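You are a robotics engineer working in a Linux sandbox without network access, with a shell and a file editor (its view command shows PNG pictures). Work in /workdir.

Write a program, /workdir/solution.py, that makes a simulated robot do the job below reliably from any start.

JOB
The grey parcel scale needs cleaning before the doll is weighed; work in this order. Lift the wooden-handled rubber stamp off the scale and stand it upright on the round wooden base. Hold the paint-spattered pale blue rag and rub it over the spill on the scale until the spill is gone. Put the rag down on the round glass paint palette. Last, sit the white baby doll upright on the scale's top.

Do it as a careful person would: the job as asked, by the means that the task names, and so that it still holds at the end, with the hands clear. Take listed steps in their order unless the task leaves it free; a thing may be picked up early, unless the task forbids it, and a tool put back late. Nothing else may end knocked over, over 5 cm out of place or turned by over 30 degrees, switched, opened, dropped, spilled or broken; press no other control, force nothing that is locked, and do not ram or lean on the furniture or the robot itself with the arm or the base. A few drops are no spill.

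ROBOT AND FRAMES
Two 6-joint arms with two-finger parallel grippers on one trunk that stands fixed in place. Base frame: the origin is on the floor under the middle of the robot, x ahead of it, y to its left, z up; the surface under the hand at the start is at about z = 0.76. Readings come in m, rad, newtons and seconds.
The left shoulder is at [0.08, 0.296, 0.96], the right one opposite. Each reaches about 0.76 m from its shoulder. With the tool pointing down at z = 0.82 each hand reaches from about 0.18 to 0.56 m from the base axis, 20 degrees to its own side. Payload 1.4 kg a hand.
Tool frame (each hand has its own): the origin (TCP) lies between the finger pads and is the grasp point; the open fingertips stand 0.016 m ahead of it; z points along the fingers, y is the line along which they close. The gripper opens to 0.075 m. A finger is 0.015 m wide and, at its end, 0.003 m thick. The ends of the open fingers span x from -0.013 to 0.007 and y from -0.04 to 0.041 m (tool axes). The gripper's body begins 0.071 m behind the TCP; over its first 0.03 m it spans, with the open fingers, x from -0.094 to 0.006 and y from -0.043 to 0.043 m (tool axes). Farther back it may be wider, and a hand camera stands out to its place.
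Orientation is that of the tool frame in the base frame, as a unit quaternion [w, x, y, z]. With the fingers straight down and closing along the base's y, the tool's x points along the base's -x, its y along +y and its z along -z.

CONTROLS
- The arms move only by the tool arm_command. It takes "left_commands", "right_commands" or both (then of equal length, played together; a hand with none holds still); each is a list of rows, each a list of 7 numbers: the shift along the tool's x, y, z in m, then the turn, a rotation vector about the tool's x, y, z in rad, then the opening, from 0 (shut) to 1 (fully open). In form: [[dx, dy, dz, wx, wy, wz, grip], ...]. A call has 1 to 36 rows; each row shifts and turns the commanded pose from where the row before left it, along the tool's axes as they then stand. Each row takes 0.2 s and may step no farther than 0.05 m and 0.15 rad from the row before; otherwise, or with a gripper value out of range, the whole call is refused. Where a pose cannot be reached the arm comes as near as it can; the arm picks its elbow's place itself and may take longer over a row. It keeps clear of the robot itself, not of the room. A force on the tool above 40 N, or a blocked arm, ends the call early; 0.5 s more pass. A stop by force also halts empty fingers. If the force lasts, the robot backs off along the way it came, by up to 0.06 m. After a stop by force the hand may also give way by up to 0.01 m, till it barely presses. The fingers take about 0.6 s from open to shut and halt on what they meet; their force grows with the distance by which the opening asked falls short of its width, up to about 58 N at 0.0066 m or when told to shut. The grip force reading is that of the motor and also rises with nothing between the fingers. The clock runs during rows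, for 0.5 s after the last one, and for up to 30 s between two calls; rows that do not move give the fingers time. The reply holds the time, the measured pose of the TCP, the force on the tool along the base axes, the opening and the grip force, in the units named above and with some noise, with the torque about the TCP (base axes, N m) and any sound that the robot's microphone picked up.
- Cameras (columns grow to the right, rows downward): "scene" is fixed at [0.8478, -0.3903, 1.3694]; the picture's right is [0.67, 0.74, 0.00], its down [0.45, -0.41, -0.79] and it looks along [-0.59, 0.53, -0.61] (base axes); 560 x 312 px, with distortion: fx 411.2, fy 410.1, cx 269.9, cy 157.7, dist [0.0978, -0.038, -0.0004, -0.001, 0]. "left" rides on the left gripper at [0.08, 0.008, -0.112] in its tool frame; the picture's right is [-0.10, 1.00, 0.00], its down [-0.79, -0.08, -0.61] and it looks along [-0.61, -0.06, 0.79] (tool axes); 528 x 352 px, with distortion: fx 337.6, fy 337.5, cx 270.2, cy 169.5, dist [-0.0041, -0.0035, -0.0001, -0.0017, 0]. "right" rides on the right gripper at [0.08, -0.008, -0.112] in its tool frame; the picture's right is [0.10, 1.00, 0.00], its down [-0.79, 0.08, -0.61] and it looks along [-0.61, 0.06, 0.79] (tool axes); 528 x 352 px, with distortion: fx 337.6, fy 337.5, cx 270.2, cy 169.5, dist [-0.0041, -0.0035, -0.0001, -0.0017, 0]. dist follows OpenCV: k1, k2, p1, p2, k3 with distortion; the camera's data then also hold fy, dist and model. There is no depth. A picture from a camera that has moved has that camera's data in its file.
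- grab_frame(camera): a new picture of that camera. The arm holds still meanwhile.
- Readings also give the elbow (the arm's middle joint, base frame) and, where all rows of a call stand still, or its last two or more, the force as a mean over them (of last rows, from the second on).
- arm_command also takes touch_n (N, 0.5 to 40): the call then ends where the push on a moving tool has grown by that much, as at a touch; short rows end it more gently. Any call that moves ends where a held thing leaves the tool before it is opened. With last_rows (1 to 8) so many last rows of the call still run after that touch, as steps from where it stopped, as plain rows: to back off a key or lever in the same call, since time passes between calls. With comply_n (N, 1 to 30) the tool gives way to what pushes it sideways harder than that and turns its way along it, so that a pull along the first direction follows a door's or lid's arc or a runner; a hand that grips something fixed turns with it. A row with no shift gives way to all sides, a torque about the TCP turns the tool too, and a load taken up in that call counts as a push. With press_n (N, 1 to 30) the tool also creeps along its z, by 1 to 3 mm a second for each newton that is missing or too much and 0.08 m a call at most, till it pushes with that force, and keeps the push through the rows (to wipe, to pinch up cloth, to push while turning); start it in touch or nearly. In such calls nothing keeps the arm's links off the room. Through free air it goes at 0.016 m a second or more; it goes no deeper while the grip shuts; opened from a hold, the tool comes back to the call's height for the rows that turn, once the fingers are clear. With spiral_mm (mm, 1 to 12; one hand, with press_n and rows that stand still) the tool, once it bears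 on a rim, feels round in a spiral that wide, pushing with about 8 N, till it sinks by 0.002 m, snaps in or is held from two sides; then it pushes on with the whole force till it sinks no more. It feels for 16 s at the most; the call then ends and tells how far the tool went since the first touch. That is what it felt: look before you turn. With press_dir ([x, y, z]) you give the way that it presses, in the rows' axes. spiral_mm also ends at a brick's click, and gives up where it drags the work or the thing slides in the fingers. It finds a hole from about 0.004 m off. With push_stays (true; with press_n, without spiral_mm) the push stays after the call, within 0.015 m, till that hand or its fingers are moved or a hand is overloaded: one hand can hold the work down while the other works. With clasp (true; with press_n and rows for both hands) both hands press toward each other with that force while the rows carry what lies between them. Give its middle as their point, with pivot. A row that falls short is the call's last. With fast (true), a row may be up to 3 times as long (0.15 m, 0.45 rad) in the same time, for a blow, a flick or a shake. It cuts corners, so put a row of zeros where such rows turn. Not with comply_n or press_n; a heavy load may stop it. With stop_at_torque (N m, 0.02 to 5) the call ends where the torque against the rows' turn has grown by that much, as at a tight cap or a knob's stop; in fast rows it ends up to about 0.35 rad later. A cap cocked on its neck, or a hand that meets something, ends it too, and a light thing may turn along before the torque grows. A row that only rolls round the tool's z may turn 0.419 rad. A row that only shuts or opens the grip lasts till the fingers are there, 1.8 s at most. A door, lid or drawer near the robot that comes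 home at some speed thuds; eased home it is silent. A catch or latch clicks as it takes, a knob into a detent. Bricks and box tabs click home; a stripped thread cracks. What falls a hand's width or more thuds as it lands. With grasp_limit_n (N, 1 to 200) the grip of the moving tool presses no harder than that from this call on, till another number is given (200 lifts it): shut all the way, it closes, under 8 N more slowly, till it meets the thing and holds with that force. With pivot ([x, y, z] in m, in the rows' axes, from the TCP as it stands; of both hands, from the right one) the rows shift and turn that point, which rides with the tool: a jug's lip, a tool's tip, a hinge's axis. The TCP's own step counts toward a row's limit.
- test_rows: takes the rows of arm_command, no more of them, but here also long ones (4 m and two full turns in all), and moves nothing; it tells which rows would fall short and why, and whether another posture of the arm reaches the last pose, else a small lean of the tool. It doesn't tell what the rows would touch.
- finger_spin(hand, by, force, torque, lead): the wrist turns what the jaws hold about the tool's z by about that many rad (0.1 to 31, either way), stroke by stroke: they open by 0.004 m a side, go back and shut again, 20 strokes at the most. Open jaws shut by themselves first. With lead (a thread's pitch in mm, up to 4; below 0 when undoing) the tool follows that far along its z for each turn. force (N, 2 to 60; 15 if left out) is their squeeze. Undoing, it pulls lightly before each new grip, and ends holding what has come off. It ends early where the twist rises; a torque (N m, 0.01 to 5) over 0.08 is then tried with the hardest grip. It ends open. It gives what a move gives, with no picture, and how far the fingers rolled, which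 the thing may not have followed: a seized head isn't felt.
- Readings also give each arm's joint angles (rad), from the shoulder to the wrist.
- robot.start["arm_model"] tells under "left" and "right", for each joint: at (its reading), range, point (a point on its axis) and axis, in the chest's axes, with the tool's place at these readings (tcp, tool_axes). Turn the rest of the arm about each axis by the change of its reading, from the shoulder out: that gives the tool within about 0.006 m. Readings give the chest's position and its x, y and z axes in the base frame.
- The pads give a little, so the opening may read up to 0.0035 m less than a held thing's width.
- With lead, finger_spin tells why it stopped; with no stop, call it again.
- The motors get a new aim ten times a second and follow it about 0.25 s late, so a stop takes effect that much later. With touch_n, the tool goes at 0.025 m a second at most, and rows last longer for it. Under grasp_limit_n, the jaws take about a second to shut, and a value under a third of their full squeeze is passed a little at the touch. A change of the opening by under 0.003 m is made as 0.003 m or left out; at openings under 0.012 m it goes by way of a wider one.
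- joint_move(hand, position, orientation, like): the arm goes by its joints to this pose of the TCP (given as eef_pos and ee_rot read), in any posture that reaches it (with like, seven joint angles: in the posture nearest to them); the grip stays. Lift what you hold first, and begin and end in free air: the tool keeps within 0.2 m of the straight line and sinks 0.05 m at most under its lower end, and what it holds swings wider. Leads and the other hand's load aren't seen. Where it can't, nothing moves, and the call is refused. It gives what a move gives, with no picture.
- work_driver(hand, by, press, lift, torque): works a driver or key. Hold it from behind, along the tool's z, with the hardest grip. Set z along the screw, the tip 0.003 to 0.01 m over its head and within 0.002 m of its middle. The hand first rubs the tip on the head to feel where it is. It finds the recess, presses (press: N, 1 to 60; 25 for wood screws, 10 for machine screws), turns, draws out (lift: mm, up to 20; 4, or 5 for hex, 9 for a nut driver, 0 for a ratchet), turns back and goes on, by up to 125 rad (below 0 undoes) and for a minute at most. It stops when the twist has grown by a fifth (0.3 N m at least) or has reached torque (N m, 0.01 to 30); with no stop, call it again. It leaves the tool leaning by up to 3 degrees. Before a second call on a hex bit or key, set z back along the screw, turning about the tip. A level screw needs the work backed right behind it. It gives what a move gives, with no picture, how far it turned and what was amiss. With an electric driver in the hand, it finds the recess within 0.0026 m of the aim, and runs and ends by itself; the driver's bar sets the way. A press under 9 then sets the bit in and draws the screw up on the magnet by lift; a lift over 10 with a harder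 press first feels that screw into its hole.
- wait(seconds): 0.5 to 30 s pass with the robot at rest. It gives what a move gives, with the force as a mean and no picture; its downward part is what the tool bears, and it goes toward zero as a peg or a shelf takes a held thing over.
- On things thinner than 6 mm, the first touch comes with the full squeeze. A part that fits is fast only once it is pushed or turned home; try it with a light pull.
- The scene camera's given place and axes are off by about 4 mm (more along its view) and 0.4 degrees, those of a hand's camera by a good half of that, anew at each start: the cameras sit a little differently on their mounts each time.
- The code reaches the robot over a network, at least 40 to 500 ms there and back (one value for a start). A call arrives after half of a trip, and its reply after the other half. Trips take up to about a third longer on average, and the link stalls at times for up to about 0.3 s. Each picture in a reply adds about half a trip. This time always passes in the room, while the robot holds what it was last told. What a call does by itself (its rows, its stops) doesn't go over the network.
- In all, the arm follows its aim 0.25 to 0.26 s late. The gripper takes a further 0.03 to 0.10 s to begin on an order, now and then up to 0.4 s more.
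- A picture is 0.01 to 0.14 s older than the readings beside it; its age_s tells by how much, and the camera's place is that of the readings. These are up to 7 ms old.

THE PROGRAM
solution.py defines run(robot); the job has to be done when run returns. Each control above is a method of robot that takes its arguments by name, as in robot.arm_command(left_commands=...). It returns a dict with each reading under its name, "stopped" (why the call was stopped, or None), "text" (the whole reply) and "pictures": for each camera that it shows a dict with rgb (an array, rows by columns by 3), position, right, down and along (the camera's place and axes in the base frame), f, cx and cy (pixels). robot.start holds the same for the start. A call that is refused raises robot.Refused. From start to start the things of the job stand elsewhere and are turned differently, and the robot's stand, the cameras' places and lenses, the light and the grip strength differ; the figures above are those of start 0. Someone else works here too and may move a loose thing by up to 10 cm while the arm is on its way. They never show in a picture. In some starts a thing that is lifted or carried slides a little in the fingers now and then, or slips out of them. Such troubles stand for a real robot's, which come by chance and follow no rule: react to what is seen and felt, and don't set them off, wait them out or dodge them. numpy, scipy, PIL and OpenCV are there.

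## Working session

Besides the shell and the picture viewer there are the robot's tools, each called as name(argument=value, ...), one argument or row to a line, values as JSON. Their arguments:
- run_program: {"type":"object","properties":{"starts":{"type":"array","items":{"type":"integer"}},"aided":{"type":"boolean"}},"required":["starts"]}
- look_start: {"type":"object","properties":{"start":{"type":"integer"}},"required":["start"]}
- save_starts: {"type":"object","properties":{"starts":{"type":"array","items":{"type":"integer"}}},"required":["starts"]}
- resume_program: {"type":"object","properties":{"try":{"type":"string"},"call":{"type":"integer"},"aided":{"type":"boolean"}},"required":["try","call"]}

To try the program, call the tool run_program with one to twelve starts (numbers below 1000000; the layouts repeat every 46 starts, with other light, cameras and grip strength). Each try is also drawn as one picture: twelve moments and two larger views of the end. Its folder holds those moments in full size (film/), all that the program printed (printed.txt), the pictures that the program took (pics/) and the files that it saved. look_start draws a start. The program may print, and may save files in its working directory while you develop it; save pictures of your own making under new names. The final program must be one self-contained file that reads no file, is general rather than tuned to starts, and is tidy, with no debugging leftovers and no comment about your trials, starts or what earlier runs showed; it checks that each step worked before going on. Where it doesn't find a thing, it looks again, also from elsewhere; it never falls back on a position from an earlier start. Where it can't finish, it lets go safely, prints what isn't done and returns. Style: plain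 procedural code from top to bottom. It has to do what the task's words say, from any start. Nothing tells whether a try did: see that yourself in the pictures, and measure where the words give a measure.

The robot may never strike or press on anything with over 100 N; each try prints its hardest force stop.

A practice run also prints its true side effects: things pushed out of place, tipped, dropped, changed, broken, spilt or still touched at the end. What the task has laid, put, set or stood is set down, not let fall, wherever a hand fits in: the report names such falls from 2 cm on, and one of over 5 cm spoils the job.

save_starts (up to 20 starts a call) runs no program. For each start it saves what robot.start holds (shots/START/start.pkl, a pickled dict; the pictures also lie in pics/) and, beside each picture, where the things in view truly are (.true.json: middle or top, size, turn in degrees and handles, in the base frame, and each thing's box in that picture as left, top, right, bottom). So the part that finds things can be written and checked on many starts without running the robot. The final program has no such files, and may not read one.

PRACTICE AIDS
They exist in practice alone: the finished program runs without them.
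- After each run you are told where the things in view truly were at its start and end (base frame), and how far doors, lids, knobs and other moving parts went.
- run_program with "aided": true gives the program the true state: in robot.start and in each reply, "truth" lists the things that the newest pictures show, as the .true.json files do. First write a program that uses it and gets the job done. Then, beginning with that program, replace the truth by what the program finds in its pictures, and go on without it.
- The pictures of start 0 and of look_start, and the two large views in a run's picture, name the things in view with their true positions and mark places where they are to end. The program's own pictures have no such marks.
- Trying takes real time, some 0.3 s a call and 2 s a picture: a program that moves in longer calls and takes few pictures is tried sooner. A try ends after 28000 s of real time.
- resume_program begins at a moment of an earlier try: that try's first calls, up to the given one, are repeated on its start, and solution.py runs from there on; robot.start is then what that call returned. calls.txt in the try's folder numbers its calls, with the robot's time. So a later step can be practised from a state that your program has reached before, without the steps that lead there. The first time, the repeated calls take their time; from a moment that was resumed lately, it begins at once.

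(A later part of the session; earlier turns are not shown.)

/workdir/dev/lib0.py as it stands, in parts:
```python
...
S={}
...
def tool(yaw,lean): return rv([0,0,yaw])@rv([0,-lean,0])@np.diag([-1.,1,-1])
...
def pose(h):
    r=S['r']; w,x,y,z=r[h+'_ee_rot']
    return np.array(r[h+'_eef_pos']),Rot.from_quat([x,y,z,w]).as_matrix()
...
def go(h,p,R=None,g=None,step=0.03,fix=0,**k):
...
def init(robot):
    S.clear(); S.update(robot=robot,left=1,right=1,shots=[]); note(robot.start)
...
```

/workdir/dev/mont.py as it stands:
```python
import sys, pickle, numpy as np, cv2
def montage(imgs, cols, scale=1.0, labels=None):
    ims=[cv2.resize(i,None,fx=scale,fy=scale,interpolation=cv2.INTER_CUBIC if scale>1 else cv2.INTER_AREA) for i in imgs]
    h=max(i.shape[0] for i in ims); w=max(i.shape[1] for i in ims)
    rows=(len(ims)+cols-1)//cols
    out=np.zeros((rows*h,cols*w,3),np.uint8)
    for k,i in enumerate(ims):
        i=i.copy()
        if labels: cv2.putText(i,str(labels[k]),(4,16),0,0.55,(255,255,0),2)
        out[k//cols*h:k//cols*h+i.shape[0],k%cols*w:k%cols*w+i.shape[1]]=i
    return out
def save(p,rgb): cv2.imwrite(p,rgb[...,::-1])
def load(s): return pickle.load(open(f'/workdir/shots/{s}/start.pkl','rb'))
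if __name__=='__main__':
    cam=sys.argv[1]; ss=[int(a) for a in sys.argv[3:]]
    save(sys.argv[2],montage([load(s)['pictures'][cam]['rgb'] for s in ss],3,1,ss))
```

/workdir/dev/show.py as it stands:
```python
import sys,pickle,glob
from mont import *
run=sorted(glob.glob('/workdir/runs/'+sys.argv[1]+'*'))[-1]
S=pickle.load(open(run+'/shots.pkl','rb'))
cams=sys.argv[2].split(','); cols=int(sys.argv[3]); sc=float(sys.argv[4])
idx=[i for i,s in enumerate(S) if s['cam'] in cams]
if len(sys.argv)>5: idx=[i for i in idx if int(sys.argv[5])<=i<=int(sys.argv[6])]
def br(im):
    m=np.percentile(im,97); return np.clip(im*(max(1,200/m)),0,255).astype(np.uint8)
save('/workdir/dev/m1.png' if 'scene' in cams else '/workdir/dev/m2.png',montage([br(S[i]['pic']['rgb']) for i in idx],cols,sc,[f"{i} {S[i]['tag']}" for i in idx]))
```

run_program(
  starts=[0],
  aided=true,
)

```text
start 0: the program ran to its end; ended at 119 s after 117 calls; force stops 0; side effects: none; picture: runs/004_start0/film.png
truly, at the start (base frame, m): rubber stamp middle [0.349, 0.114, 0.817], turned -11.0 degrees; display base top [0.501, -0.034, 0.771], turned 106.0 degrees; paint rag middle [0.253, 0.358, 0.761], its own corners [[0.143, 0.451, 0.761], [0.158, 0.254, 0.761], [0.356, 0.268, 0.761], [0.341, 0.465, 0.761]], 100% lying open; glass lid palette middle [0.493, 0.36, 0.768], turned -159.0 degrees; baby doll middle [0.23, -0.223, 0.795], turned -106.0 degrees; parcel scale pan top [0.298, 0.12, 0.778], turned -90.0 degrees; doll head middle [0.232, -0.224, 0.86], turned to -0.0 degrees (shut 0.0, open 90.0); parcel scale tare button middle [0.194, 0.065, 0.779], slid to -0.0 (shut 0.0, open 0.002); doll left arm middle [0.257, -0.195, 0.805], turned to -0.0 degrees (shut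 0.0, open 60.0); parcel scale middle [0.28, 0.12, 0.769], turned -90.0 degrees; doll left leg middle [0.267, -0.207, 0.771], turned to 0.0 degrees (shut 0.0, open 80.0); doll right arm middle [0.238, -0.261, 0.805], turned to -0.0 degrees (shut 0.0, open 60.0); doll right leg middle [0.253, -0.256, 0.771], turned to 0.0 degrees (shut 0.0, open 80.0); display base middle [0.501, -0.034, 0.766], turned 106.0 degrees; moss bag middle [0.529, 0.09, 0.77]; silicone finger cap middle [0.448, 0.508, 0.767], turned 161.0 degrees
truly, at the end (base frame, m): rubber stamp middle [0.502, -0.036, 0.811], turned -35.0 degrees; display base top [0.501, -0.034, 0.771], turned 106.0 degrees; paint rag middle [0.508, 0.365, 0.783], its own corners [[0.446, 0.378, 0.773], [0.502, 0.322, 0.777], [0.562, 0.33, 0.77], [0.546, 0.422, 0.77]], 28% lying open; glass lid palette middle [0.493, 0.36, 0.768], turned -159.0 degrees; baby doll middle [0.23, -0.223, 0.795], turned -106.0 degrees; parcel scale pan top [0.298, 0.12, 0.778], turned -90.0 degrees; doll head middle [0.232, -0.224, 0.86], turned to -0.0 degrees (shut 0.0, open 90.0); doll right arm middle [0.238, -0.261, 0.805], turned to -0.0 degrees (shut 0.0, open 60.0); doll right leg middle [0.253, -0.256, 0.771], turned to 0.0 degrees (shut 0.0, open 80.0); doll left arm middle [0.257, -0.195, 0.805], turned to -0.0 degrees (shut 0.0, open 60.0); doll left leg middle [0.267, -0.207, 0.771], turned to 0.0 degrees (shut 0.0, open 80.0); silicone finger cap middle [0.448, 0.508, 0.767], turned 161.0 degrees; silicone finger cap middle [0.5, 0.523, 0.767], turned -137.0 degrees; parcel scale middle [0.28, 0.12, 0.769], turned -90.0 degrees; silicone finger cap middle [0.53, 0.601, 0.767], turned -161.0 degrees; parcel scale tare button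 middle [0.194, 0.065, 0.779], slid to -0.0 (shut 0.0, open 0.002)
truly, parts that move: doll head turns from 0 (shut) to 90 (open) degrees: -0 at the start, -0 to -0 on the way, -0 at the end; parcel scale tare button slides from 0 (shut) to 2 (open) mm: -0 at the start, -0 to -0 on the way, -0 at the end; doll left arm turns from 0 (shut) to 60 (open) degrees: -0 at the start, -0 to -0 on the way, -0 at the end; doll left leg turns from 0 (shut) to 80 (open) degrees: 0 at the start, 0 to 0 on the way, 0 at the end; doll right arm turns from 0 (shut) to 60 (open) degrees: -0 at the start, -0 to -0 on the way, -0 at the end; doll right leg turns from 0 (shut) to 80 (open) degrees: 0 at the start, 0 to 0 on the way, 0 at the end
8 0.7967] z [ 0.01  -0.039 -0.999] F [3.3, -3.9, 7.6] open 0.0023 12.2
0621, -0.3009, 1.2229]
left joints allow a turn about the tool's z of: [2.094, -2.094]
chest position: [-0.0, 0.0, 0.9599]
chest axes: [[1.0, 0.0, 0.0001], [0.0, 1.0, 0.0001], [-0.0001, -0.0001, 1.0]]
  72.1 wiped          left [0.3031 0.1068 0.7966] z [ 0.007 -0.042 -0.999] F [3.0, -4.8, 8.3] open 0.0023 11.8
0621, -0.3009, 1.2229]
left joints allow a turn about the tool's z of: [2.094, -2.094]
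chest position: [-0.0, 0.0, 0.9599]
chest axes: [[1.0, 0.0, 0.0001], [0.0, 1.0, 0.0001], [-0.0001, -0.0001, 1.0]]
{'name': 'paint rag', 'centre': [0.508, 0.365, 0.783], 'corners': [[0.588, 0.366, 0.78], [0.546, 0.422, 0.77], [0.432, 0.384, 0.776], [0.498, 0.31, 0.792]], 'top_z': 0.813, 'own_corners': [[0.446, 0.378, 0.773], [0.502, 0.322, 0.777], [0.562, 0.33, 0.77], [0.546, 0.422, 0.77]], 'lies_open': 0.28}
  99.2 shut           right [ 0.2217 -0.2294  0.9189] z [ 0.228  0.093 -0.969] F [0.7, -0.5, -0.2] open 0.0 0.1
 100.2 lifted         right [ 0.2215 -0.2292  0.9587] z [ 0.222  0.092 -0.971] F [-0.8, 0.0, -4.0] open 0.0 0.0
{'name': 'baby doll', 'centre': [0.23, -0.223, 0.795], 'size': [0.062, 0.057, 0.071], 'yaw': -106.0, 'tilt': 0, 'foot_top_z': [0.76, 0.831]}
{'name': 'baby doll', 'centre': [0.23, -0.223, 0.795], 'size': [0.062, 0.057, 0.071], 'yaw': -106.0, 'tilt': 0, 'foot_top_z': [0.76, 0.831]}
 106.9 down           right [0.2979 0.122  0.9501] z [ 0.125  0.227 -0.966] F [6.6, 11.4, 2.7] open 0.0 0.1
 107.6 down           right [0.2986 0.122  0.9472] z [ 0.126  0.225 -0.966] F [3.7, 6.9, 2.0] open 0.0 0.0
 108.4 down           right [0.2978 0.1217 0.9429] z [ 0.123  0.221 -0.967] F [5.1, 8.6, 2.0] open 0.0 0.0
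 109.2 down           right [0.2978 0.1217 0.9405] z [ 0.123  0.221 -0.967] F [4.3, 6.2, 2.2] open 0.0 0.0
 109.9 down           right [0.2983 0.1222 0.9364] z [ 0.123  0.221 -0.967] F [4.0, 7.1, 1.4] open 0.0 0.1
 110.7 down           right [0.2985 0.1214 0.9349] z [ 0.124  0.224 -0.967] F [6.8, 11.5, 3.3] open 0.0 0.0
 111.5 down           right [0.2981 0.1217 0.9307] z [ 0.122  0.22  -0.968] F [2.9, 7.2, 1.4] open 0.0 0.2
 112.2 down           right [0.2981 0.1223 0.9289] z [ 0.123  0.221 -0.967] F [3.3, 5.3, 1.3] open 0.0 0.0
 113.4 open           right [0.298  0.1219 0.929 ] z [ 0.126  0.225 -0.966] F [3.0, 6.4, 1.7] open 0.075 0.1
{'name': 'baby doll', 'centre': [0.23, -0.223, 0.795], 'size': [0.062, 0.057, 0.071], 'yaw': -106.0, 'tilt': 0, 'foot_top_z': [0.76, 0.831]}
end
```

```bash
cd /workdir; grep -vE "^chest|^0621|joints allow" runs/004_start0/printed.txt | cut -c1-170 | head -42; cd dev; python3 show.py 004 scene 3 1;  python3 show.py 004 left,right 4 0.75
```

```text
  15.5 at knob        right [0.3499 0.1148 0.8365] z [ 0.238  0.346 -0.907] F [-3.1, -4.4, 0.1] open 0.075 0.1
  18.8 shut           right [0.351  0.1188 0.8373] z [ 0.244  0.356 -0.902] F [-1.7, -3.6, 0.4] open 0.0296 23.2
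  19.8 lifted         right [0.3498 0.1137 0.862 ] z [ 0.227  0.329 -0.917] F [-0.5, 0.0, -3.2] open 0.0296 23.3
{'name': 'rubber stamp', 'centre': [0.35, 0.107, 0.841], 'size': [0.062, 0.032, 0.078], 'yaw': -11.0, 'tilt': 2, 'foot_top_z': [0.801, 0.881], 'handles': [[0.351, 0.108, 
  22.8 over           right [ 0.4997 -0.0318  0.8697] z [ 0.359  0.224 -0.906] F [-1.5, -0.7, 0.1] open 0.0296 22.7
{'name': 'rubber stamp', 'centre': [0.498, -0.035, 0.851], 'size': [0.062, 0.032, 0.078], 'yaw': -35.0, 'tilt': 1, 'foot_top_z': [0.812, 0.89], 'handles': [[0.498, -0.035
  24.5 down           right [ 0.5004 -0.0341  0.8419] z [ 0.357  0.223 -0.907] F [0.6, 1.1, 0.9] open 0.0296 23.1
  25.2 down           right [ 0.5011 -0.0339  0.8387] z [ 0.357  0.223 -0.907] F [0.1, 1.4, 1.1] open 0.0296 23.3
  26.0 down           right [ 0.5012 -0.0338  0.8359] z [ 0.356  0.223 -0.908] F [-0.7, 0.6, 1.5] open 0.0296 22.8
  26.8 down           right [ 0.5001 -0.0347  0.8321] z [ 0.353  0.22  -0.91 ] F [-1.9, -0.8, 0.5] open 0.0296 23.2
  27.6 down           right [ 0.5016 -0.034   0.8298] z [ 0.356  0.223 -0.908] F [-0.5, 0.6, 1.3] open 0.0296 22.2
  28.3 down           right [ 0.5035 -0.0335  0.8296] z [ 0.363  0.224 -0.904] F [-0.4, 1.4, 2.3] open 0.0296 23.6
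  29.1 down           right [ 0.5036 -0.0334  0.8295] z [ 0.365  0.225 -0.904] F [3.0, 2.1, 4.6] open 0.0296 22.5
  29.9 down           right [ 0.5037 -0.0334  0.8292] z [ 0.365  0.225 -0.904] F [0.9, 2.1, 3.7] open 0.0296 22.7
{'name': 'rubber stamp', 'centre': [0.502, -0.036, 0.811], 'size': [0.062, 0.032, 0.078], 'yaw': -35.0, 'tilt': 0, 'foot_top_z': [0.772, 0.85], 'handles': [[0.502, -0.036
  31.1 open           right [ 0.5021 -0.0343  0.8236] z [ 0.365  0.225 -0.904] F [-1.5, -0.2, 1.0] open 0.075 0.1
{'name': 'rubber stamp', 'centre': [0.502, -0.036, 0.811], 'size': [0.062, 0.032, 0.078], 'yaw': -35.0, 'tilt': 0, 'foot_top_z': [0.772, 0.85], 'handles': [[0.502, -0.036
  41.9 over rag       left [0.2522 0.3579 0.7899] z [-0.008 -0.003 -1.   ] F [1.1, -0.4, -0.6] open 0.0601 0.0
  42.6 down           left [0.2532 0.359  0.7886] z [ 0.  0. -1.] F [1.0, -0.9, 2.5] open 0.0601 0.0
  43.4 down           left [0.2524 0.3586 0.7851] z [-0.004 -0.001 -1.   ] F [-1.1, -0.6, 2.3] open 0.0601 0.0
  44.2 down           left [0.2527 0.3589 0.7823] z [-0.002 -0.    -1.   ] F [0.3, -0.8, 1.6] open 0.0601 0.2
  45.0 down           left [0.2527 0.3591 0.7795] z [-0.002 -0.    -1.   ] F [0.9, -0.6, 1.2] open 0.0601 0.1
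  45.7 down           left [0.2532 0.3591 0.7778] z [-0.004 -0.001 -1.   ] F [-0.7, -0.9, 5.1] open 0.0601 0.0
  46.5 down           left [0.2531 0.3593 0.7777] z [-0.004 -0.001 -1.   ] F [-0.3, -1.4, 7.2] open 0.0601 0.0
  47.3 down           left [0.2531 0.3593 0.7773] z [-0.001 -0.004 -1.   ] F [-1.5, -1.5, 12.4] open 0.0598 0.0
  48.0 down           left [0.2529 0.3592 0.777 ] z [-0.001 -0.004 -1.   ] F [-1.6, -0.1, 15.3] open 0.0598 0.1
  48.8 down           left [0.253  0.3592 0.7768] z [-0.003 -0.005 -1.   ] F [-2.7, -0.4, 19.9] open 0.0598 0.1
  49.6 down           left [0.253  0.359  0.7766] z [-0.002 -0.012 -1.   ] F [-3.0, 0.8, 23.0] open 0.0598 0.0
  55.4 shut           left [0.2531 0.3578 0.7765] z [-0.005 -0.021 -1.   ] F [-0.4, -0.3, 20.2] open 0.0025 13.3
  57.3 lifted         left [0.2471 0.3541 0.9314] z [-0.016 -0.013 -1.   ] F [-0.3, 0.5, -3.8] open 0.0023 12.6
{'name': 'paint rag', 'centre': [0.252, 0.355, 0.878], 'corners': [[0.324, 0.363, 0.872], [0.312, 0.417, 0.89], [0.191, 0.367, 0.836], [0.234, 0.294, 0.876]], 'top_z': 0.
  62.3 over pan       left [0.2994 0.1205 0.8178] z [ 0.004 -0.001 -1.   ] F [0.5, 0.4, 2.9] open 0.0023 12.0
   stopped: stopped in row 6 (left hand): the force on the tool changed by as much as was asked; the commanded pose now lies on the row's line, as far along as the tool g
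  64.3 touch          left [0.3012 0.1193 0.7996] z [ 0.007  0.002 -1.   ] F [0.3, 1.3, 1.3] open 0.0023 12.3
  68.2 wiped          left [0.3029 0.1068 0.7967] z [ 0.01  -0.039 -0.999] F [3.3, -3.9, 7.6] open 0.0023 12.2
  72.1 wiped          left [0.3031 0.1068 0.7966] z [ 0.007 -0.042 -0.999] F [3.0, -4.8, 8.3] open 0.0023 11.8
{'name': 'paint rag', 'centre': [0.508, 0.365, 0.783], 'corners': [[0.588, 0.366, 0.78], [0.546, 0.422, 0.77], [0.432, 0.384, 0.776], [0.498, 0.31, 0.792]], 'top_z': 0.81
  99.2 shut           right [ 0.2217 -0.2294  0.9189] z [ 0.228  0.093 -0.969] F [0.7, -0.5, -0.2] open 0.0 0.1
 100.2 lifted         right [ 0.2215 -0.2292  0.9587] z [ 0.222  0.092 -0.971] F [-0.8, 0.0, -4.0] open 0.0 0.0
{'name': 'baby doll', 'centre': [0.23, -0.223, 0.795], 'size': [0.062, 0.057, 0.071], 'yaw': -106.0, 'tilt': 0, 'foot_top_z': [0.76, 0.831]}
{'name': 'baby doll', 'centre': [0.23, -0.223, 0.795], 'size': [0.062, 0.057, 0.071], 'yaw': -106.0, 'tilt': 0, 'foot_top_z': [0.76, 0.831]}
 106.9 down           right [0.2979 0.122  0.9501] z [ 0.125  0.227 -0.966] F [6.6, 11.4, 2.7] open 0.0 0.1
```

View /workdir/dev/m1.png

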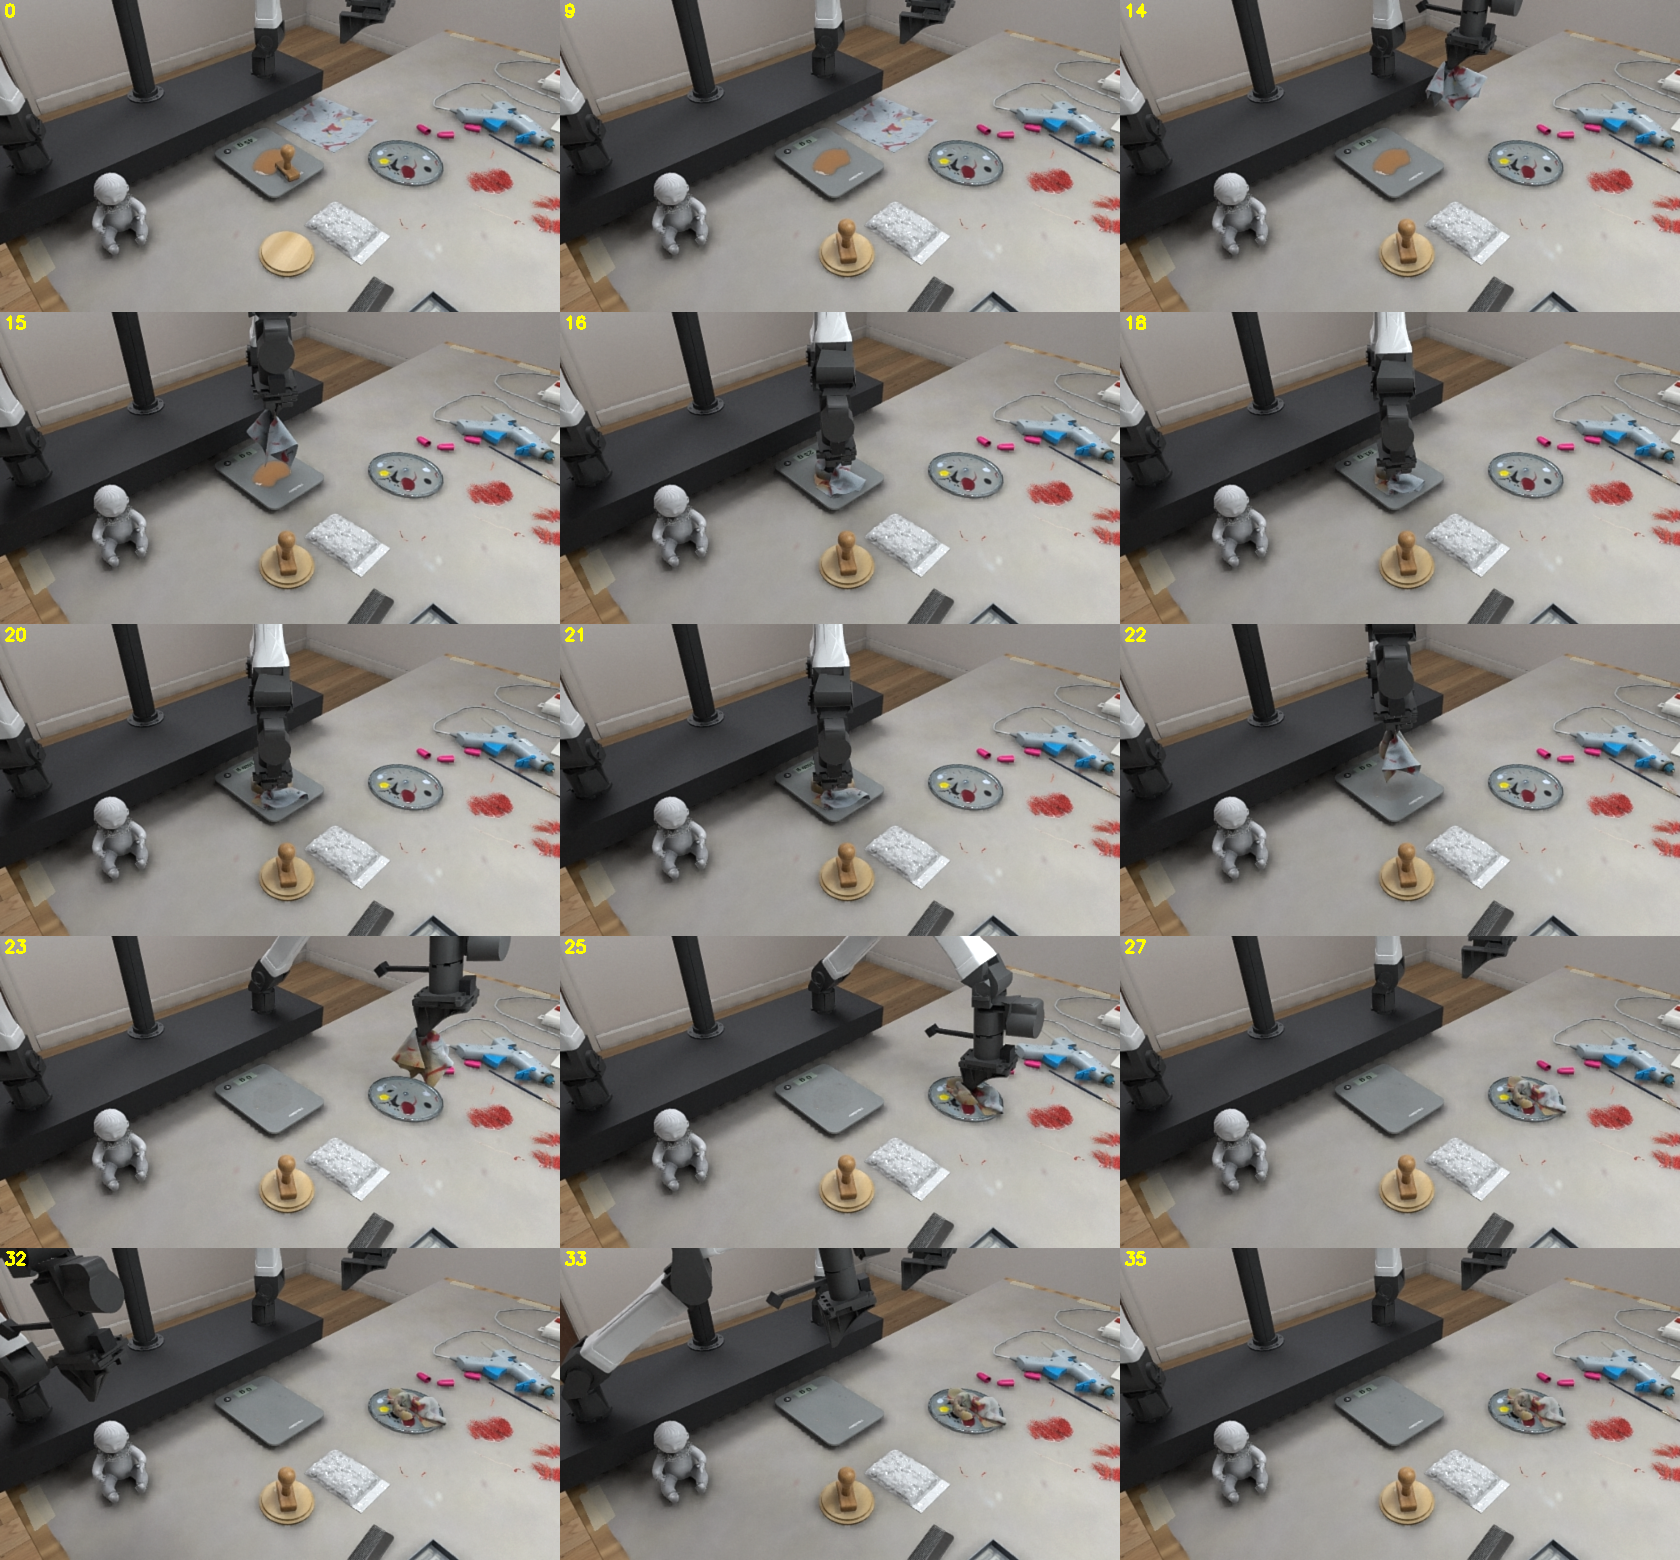

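View /workdir/dev/m2.png

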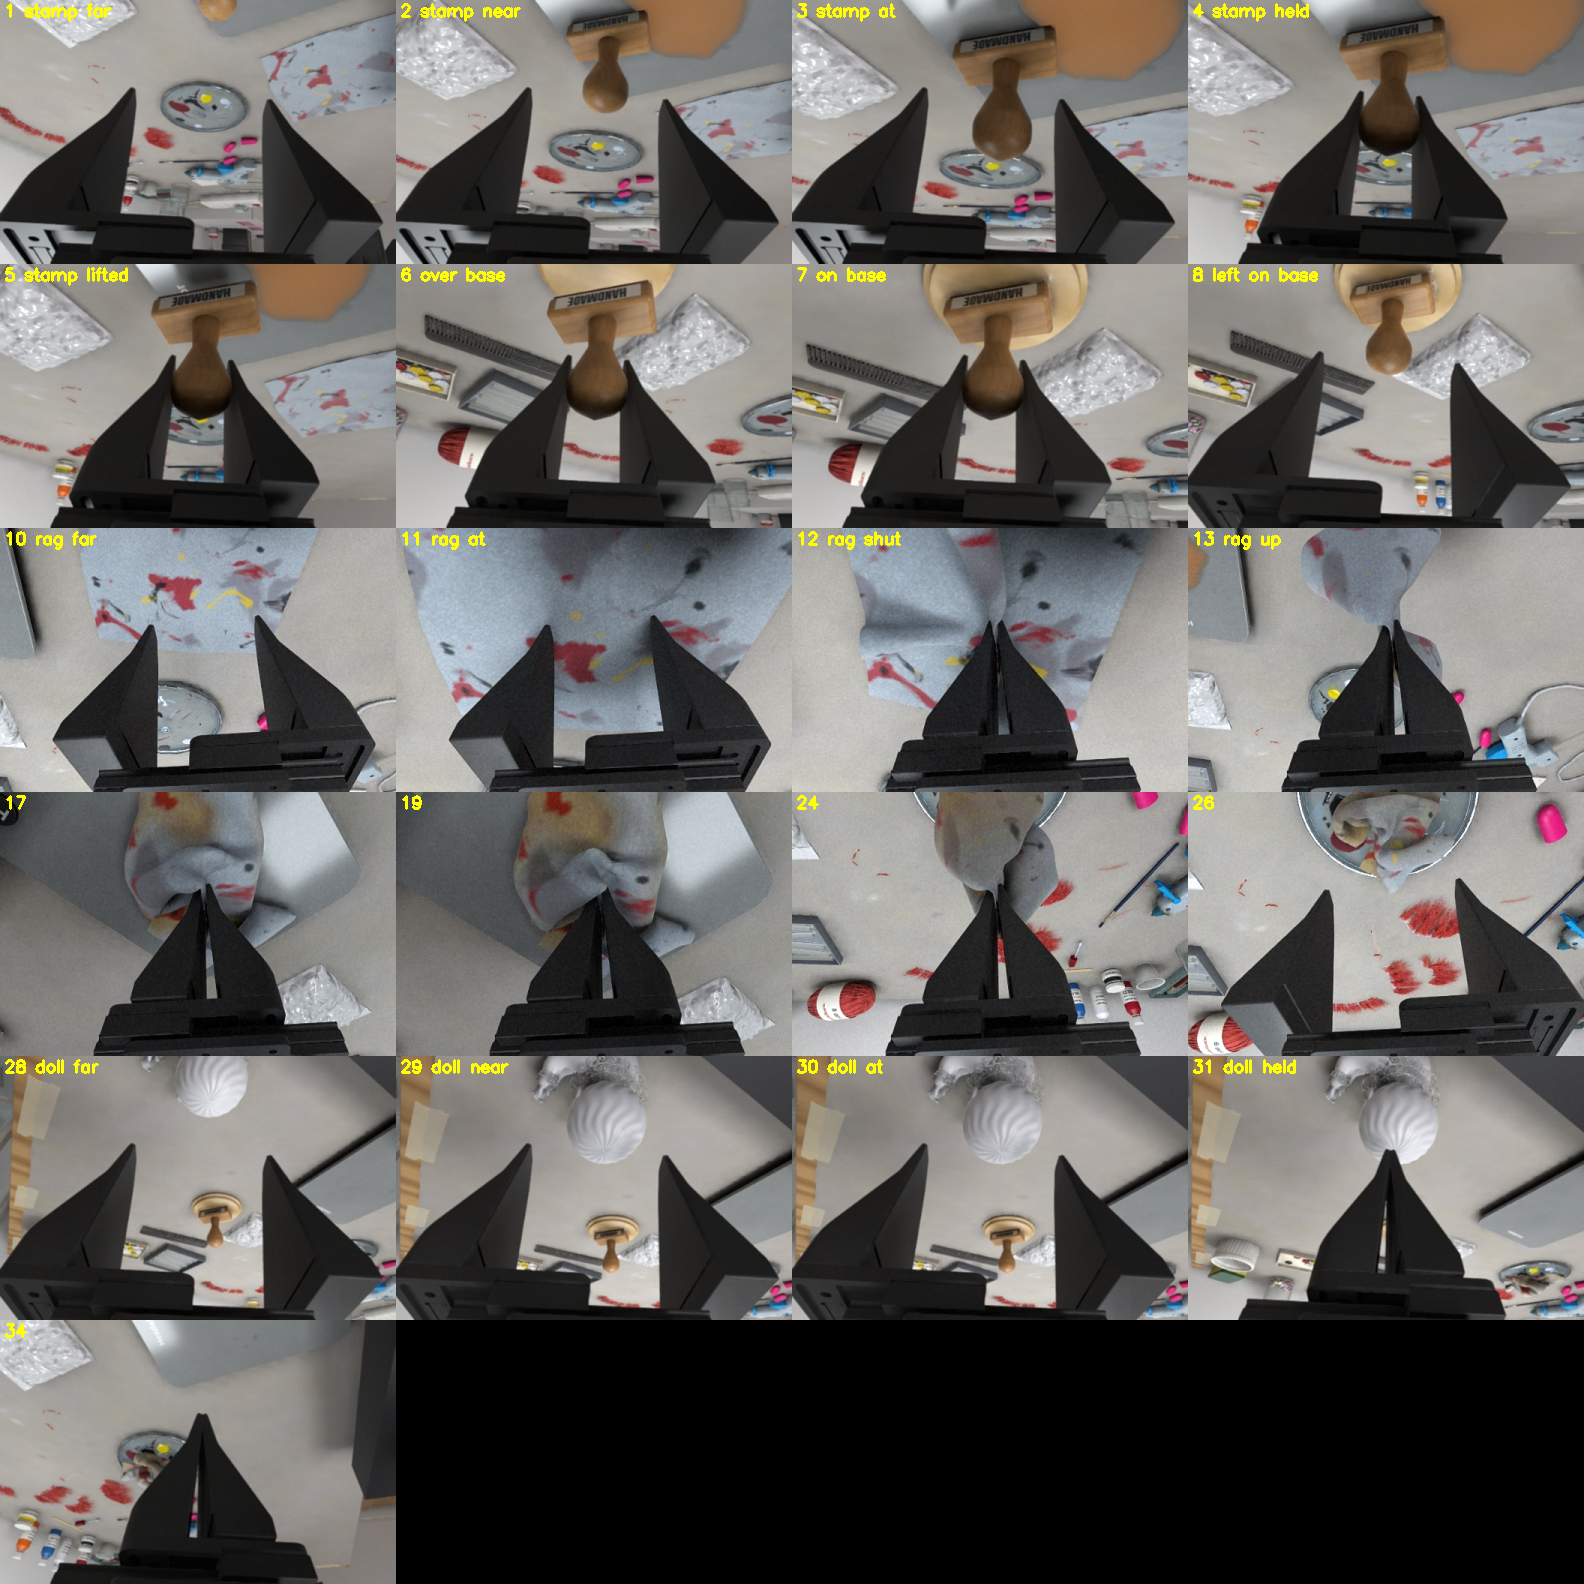

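```bash
cd /workdir; cat dev/lib0.py - > solution.py <<'E'
UP=np.array([0,0,1.])
def park(h):
    s=1 if h=='left' else -1
    go(h,[0.24,s*0.42,0.99],tool(s*0.4,0))
def test(h,wps):
    p0,R0=pose(h); rows=[]
    for p,R in wps:
        rows.append([*map(float,R0.T@(p-p0)),*map(float,Rot.from_matrix(R0.T@R).as_rotvec()),1]); p0,R0=p,R
    return S['robot'].test_rows(**{h+'_commands':rows})
def run(robot):
    init(robot)
    park('left'); park('right'); h='right'
    first=True
    for head in ([0.232,-0.224,0.856],[0.21,-0.11,0.856],[0.2,-0.28,0.856],[0.18,-0.1,0.856]):
        head=np.array(head)
        for lean in (0.25,0,-0.25):
            s=''
            for yaw in (-1.6,-1.2,-0.8,-0.4,0,0.4,0.8,1.2,1.6,2.0):
                R=tool(yaw,lean)
                r=test(h,[(head+UP*0.07,R),(head,R)])
                if first: print(r); first=False
                s+=' ok ' if 'short' not in r['text'] else ' -- '
                if yaw in (0.4,) : t=r['text']
            print(head,lean,s,t[:220])
E
```

```text
(no output)
```

run_program(
  starts=[0],
)

```text
start 0: the program ran to its end; ended at 12 s after 122 calls; force stops 0; side effects: none; picture: runs/005_start0/film.png
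truly, at the start (base frame, m): rubber stamp middle [0.349, 0.114, 0.817], turned -11.0 degrees; display base top [0.501, -0.034, 0.771], turned 106.0 degrees; paint rag middle [0.253, 0.358, 0.761], its own corners [[0.143, 0.451, 0.761], [0.158, 0.254, 0.761], [0.356, 0.268, 0.761], [0.341, 0.465, 0.761]], 100% lying open; glass lid palette middle [0.493, 0.36, 0.768], turned -159.0 degrees; baby doll middle [0.23, -0.223, 0.795], turned -106.0 degrees; parcel scale pan top [0.298, 0.12, 0.778], turned -90.0 degrees; doll head middle [0.232, -0.224, 0.86], turned to -0.0 degrees (shut 0.0, open 90.0); parcel scale tare button middle [0.194, 0.065, 0.779], slid to -0.0 (shut 0.0, open 0.002); doll left arm middle [0.257, -0.195, 0.805], turned to -0.0 degrees (shut 0.0, open 60.0); parcel scale middle [0.28, 0.12, 0.769], turned -90.0 degrees; doll left leg middle [0.267, -0.207, 0.771], turned to 0.0 degrees (shut 0.0, open 80.0); doll right arm middle [0.238, -0.261, 0.805], turned to -0.0 degrees (shut 0.0, open 60.0); doll right leg middle [0.253, -0.256, 0.771], turned to 0.0 degrees (shut 0.0, open 80.0); display base middle [0.501, -0.034, 0.766], turned 106.0 degrees; moss bag middle [0.529, 0.09, 0.77]; silicone finger cap middle [0.448, 0.508, 0.767], turned 161.0 degrees
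truly, at the end (base frame, m): rubber stamp middle [0.349, 0.114, 0.817], turned -11.0 degrees; display base top [0.501, -0.034, 0.771], turned 106.0 degrees; paint rag middle [0.253, 0.358, 0.761], its own corners [[0.143, 0.451, 0.761], [0.158, 0.254, 0.761], [0.356, 0.268, 0.761], [0.341, 0.465, 0.761]], 100% lying open; glass lid palette middle [0.493, 0.36, 0.768], turned -159.0 degrees; baby doll middle [0.23, -0.223, 0.795], turned -106.0 degrees; parcel scale pan top [0.298, 0.12, 0.778], turned -90.0 degrees; doll head middle [0.232, -0.224, 0.86], turned to -0.0 degrees (shut 0.0, open 90.0); doll right arm middle [0.238, -0.261, 0.805], turned to -0.0 degrees (shut 0.0, open 60.0); doll right leg middle [0.253, -0.256, 0.771], turned to 0.0 degrees (shut 0.0, open 80.0); doll left arm middle [0.257, -0.195, 0.805], turned to -0.0 degrees (shut 0.0, open 60.0); doll left leg middle [0.267, -0.207, 0.771], turned to 0.0 degrees (shut 0.0, open 80.0); silicone finger cap middle [0.448, 0.508, 0.767], turned 161.0 degrees; silicone finger cap middle [0.5, 0.523, 0.767], turned -137.0 degrees; parcel scale middle [0.28, 0.12, 0.769], turned -90.0 degrees; silicone finger cap middle [0.53, 0.601, 0.767], turned -161.0 degrees; parcel scale tare button middle [0.194, 0.065, 0.779], slid to -0.0 (shut 0.0, open 0.002)
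truly, parts that move: doll head turns from 0 (shut) to 90 (open) degrees: -0 at the start, -0 to -0 on the way, -0 at the end; parcel scale tare button slides from 0 (shut) to 2 (open) mm: -0 at the start, -0 to -0 on the way, -0 at the end; doll left arm turns from 0 (shut) to 60 (open) degrees: -0 at the start, -0 to -0 on the way, -0 at the end; doll left leg turns from 0 (shut) to 80 (open) degrees: 0 at the start, 0 to 0 on the way, 0 at the end; doll right arm turns from 0 (shut) to 60 (open) degrees: -0 at the start, -0 to -0 on the way, -0 at the end; doll right leg turns from 0 (shut) to 80 (open) degrees: 0 at the start, 0 to 0 on the way, 0 at the end
{'stopped': None, 'text': 'every row is in reach', 'every row is in reach': '', 'pictures': {}}
[ 0.232 -0.224  0.856] 0.25  ok  ok  ok  ok  ok  --  ok  ok  ok  ok  right hand would fall short: row 2 (row 2: the arm would meet the robot's body; short by 0.039 m and 0.0 rad; no clear posture reaches the last pose from here; it does with the tool turned by [-0.244, 0.105, -0.052] rad 
[ 0.232 -0.224  0.856] 0  ok  ok  ok  ok  ok  ok  ok  ok  ok  ok  every row is in reach
[ 0.232 -0.224  0.856] -0.25  ok  ok  ok  ok  ok  ok  ok  ok  ok  ok  every row is in reach
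[ 0.21  -0.11   0.856] 0.25  --  --  ok  ok  ok  ok  ok  ok  ok  ok  every row is in reach
[ 0.21  -0.11   0.856] 0  --  ok  ok  ok  ok  ok  ok  ok  ok  ok  every row is in reach
[ 0.21  -0.11   0.856] -0.25  --  ok  ok  ok  ok  ok  ok  ok  ok  ok  every row is in reach
[ 0.2   -0.28   0.856] 0.25  --  --  ok  --  --  --  ok  --  --  --  right hand would fall short: row 1, 2 (row 1: the arm would meet the robot's body; short by 0.008 m and 0.035 rad; no clear posture reaches the last pose from here; it does with the tool turned by [0.087, 0.244, 0.052] r
[ 0.2   -0.28   0.856] 0  --  --  ok  ok  --  --  ok  --  --  --  right hand would fall short: row 2 (row 2: the arm would meet the robot's body; short by 0.041 m and 0.0 rad; no clear posture reaches the last pose from here; it does with the tool turned by [-0.105, 0.244, 0.0] rad abo
[ 0.2   -0.28   0.856] -0.25  --  --  ok  ok  ok  ok  ok  --  --  --  every row is in reach
[ 0.18  -0.1    0.856] 0.25  --  --  --  --  ok  --  --  --  --  --  right hand would fall short: row 2 (row 2: the arm would meet the robot's body; short by 0.021 m and 0.0 rad; no clear posture reaches the last pose from here; it does with the tool turned by [0.471, 0.192, 0.14] rad abo
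[ 0.18  -0.1    0.856] 0  --  --  --  --  ok  --  --  --  --  --  right hand would fall short: row 2 (row 2: the arm would meet the robot's body; short by 0.021 m and 0.0 rad; no clear posture reaches the last pose from here; it does with the tool turned by [0.489, 0.209, 0.0] rad abou
[ 0.18  -0.1    0.856] -0.25  --  --  --  --  ok  --  --  --  --  --  right hand would fall short: row 2 (row 2: the arm would meet the robot's body; short by 0.019 m and 0.0 rad; no clear posture reaches the last pose from here; it does with the tool turned by [0.471, 0.192, -0.122] rad a
```

```bash
cd /workdir/dev; cat > geo.py <<'E'
import numpy as np, cv2, pickle, glob
from scipy.spatial.transform import Rotation as Rot
from scipy.optimize import least_squares
from scipy.ndimage import map_coordinates
from mont import *
def rv(v): return Rot.from_rotvec(v).as_matrix()
def camera(pic):
    A=np.array([pic['right'],pic['down'],pic['along']],float).T
    u,_,vt=np.linalg.svd(A)
    return dict(R=u@vt,c=np.array(pic['position'],float),f=np.array([pic['f'],pic.get('fy',pic['f'])]),pp=np.array([pic['cx'],pic['cy']]),dist=np.array(pic.get('dist',np.zeros(5))),rgb=pic['rgb'])
def project(v,P):
    q=(np.asarray(P)-v['c'])@v['R']; z=np.maximum(q[...,2],1e-3)
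    x,y=q[...,0]/z,q[...,1]/z; r2=np.minimum(x*x+y*y,1.6); k1,k2,p1,p2,k3=v['dist']
    g=1+r2*(k1+r2*(k2+r2*k3))
    return np.stack([x*g+2*p1*x*y+p2*(r2+2*x*x),y*g+p1*(r2+2*y*y)+2*p2*x*y],-1)*v['f']+v['pp']
def top(v,z,x0,x1,y0,y1,res):
    X,Y=np.meshgrid(np.arange(x0,x1,res),np.arange(y0,y1,res),indexing='ij')
    uv=project(v,np.stack([X,Y,X*0+z],-1)).astype(np.float32)
    return cv2.remap(v['rgb'],uv[...,0],uv[...,1],cv2.INTER_CUBIC)
def shots(run): return pickle.load(open(sorted(glob.glob(f'/workdir/runs/{run}*'))[-1]+'/shots.pkl','rb'))
def tcp(r,h):
    w,x,y,z=r[h+'_ee_rot']; return np.array(r[h+'_eef_pos']),Rot.from_quat([x,y,z,w]).as_matrix()
E
python3 -c "
from geo import *
S=shots('004')
a=[cv2.resize(S[i]['pic']['rgb'][100:220,200:460],None,fx=3,fy=3,interpolation=cv2.INTER_CUBIC) for i in (9,27)]
b=[cv2.resize(S[i]['pic']['rgb'][0:240,130:390],None,fx=3,fy=3,interpolation=cv2.INTER_CUBIC) for i in (3,29)]
save('m1.png',np.vstack([np.hstack(a),np.hstack(b)]))"
```

```text
(no output)
```

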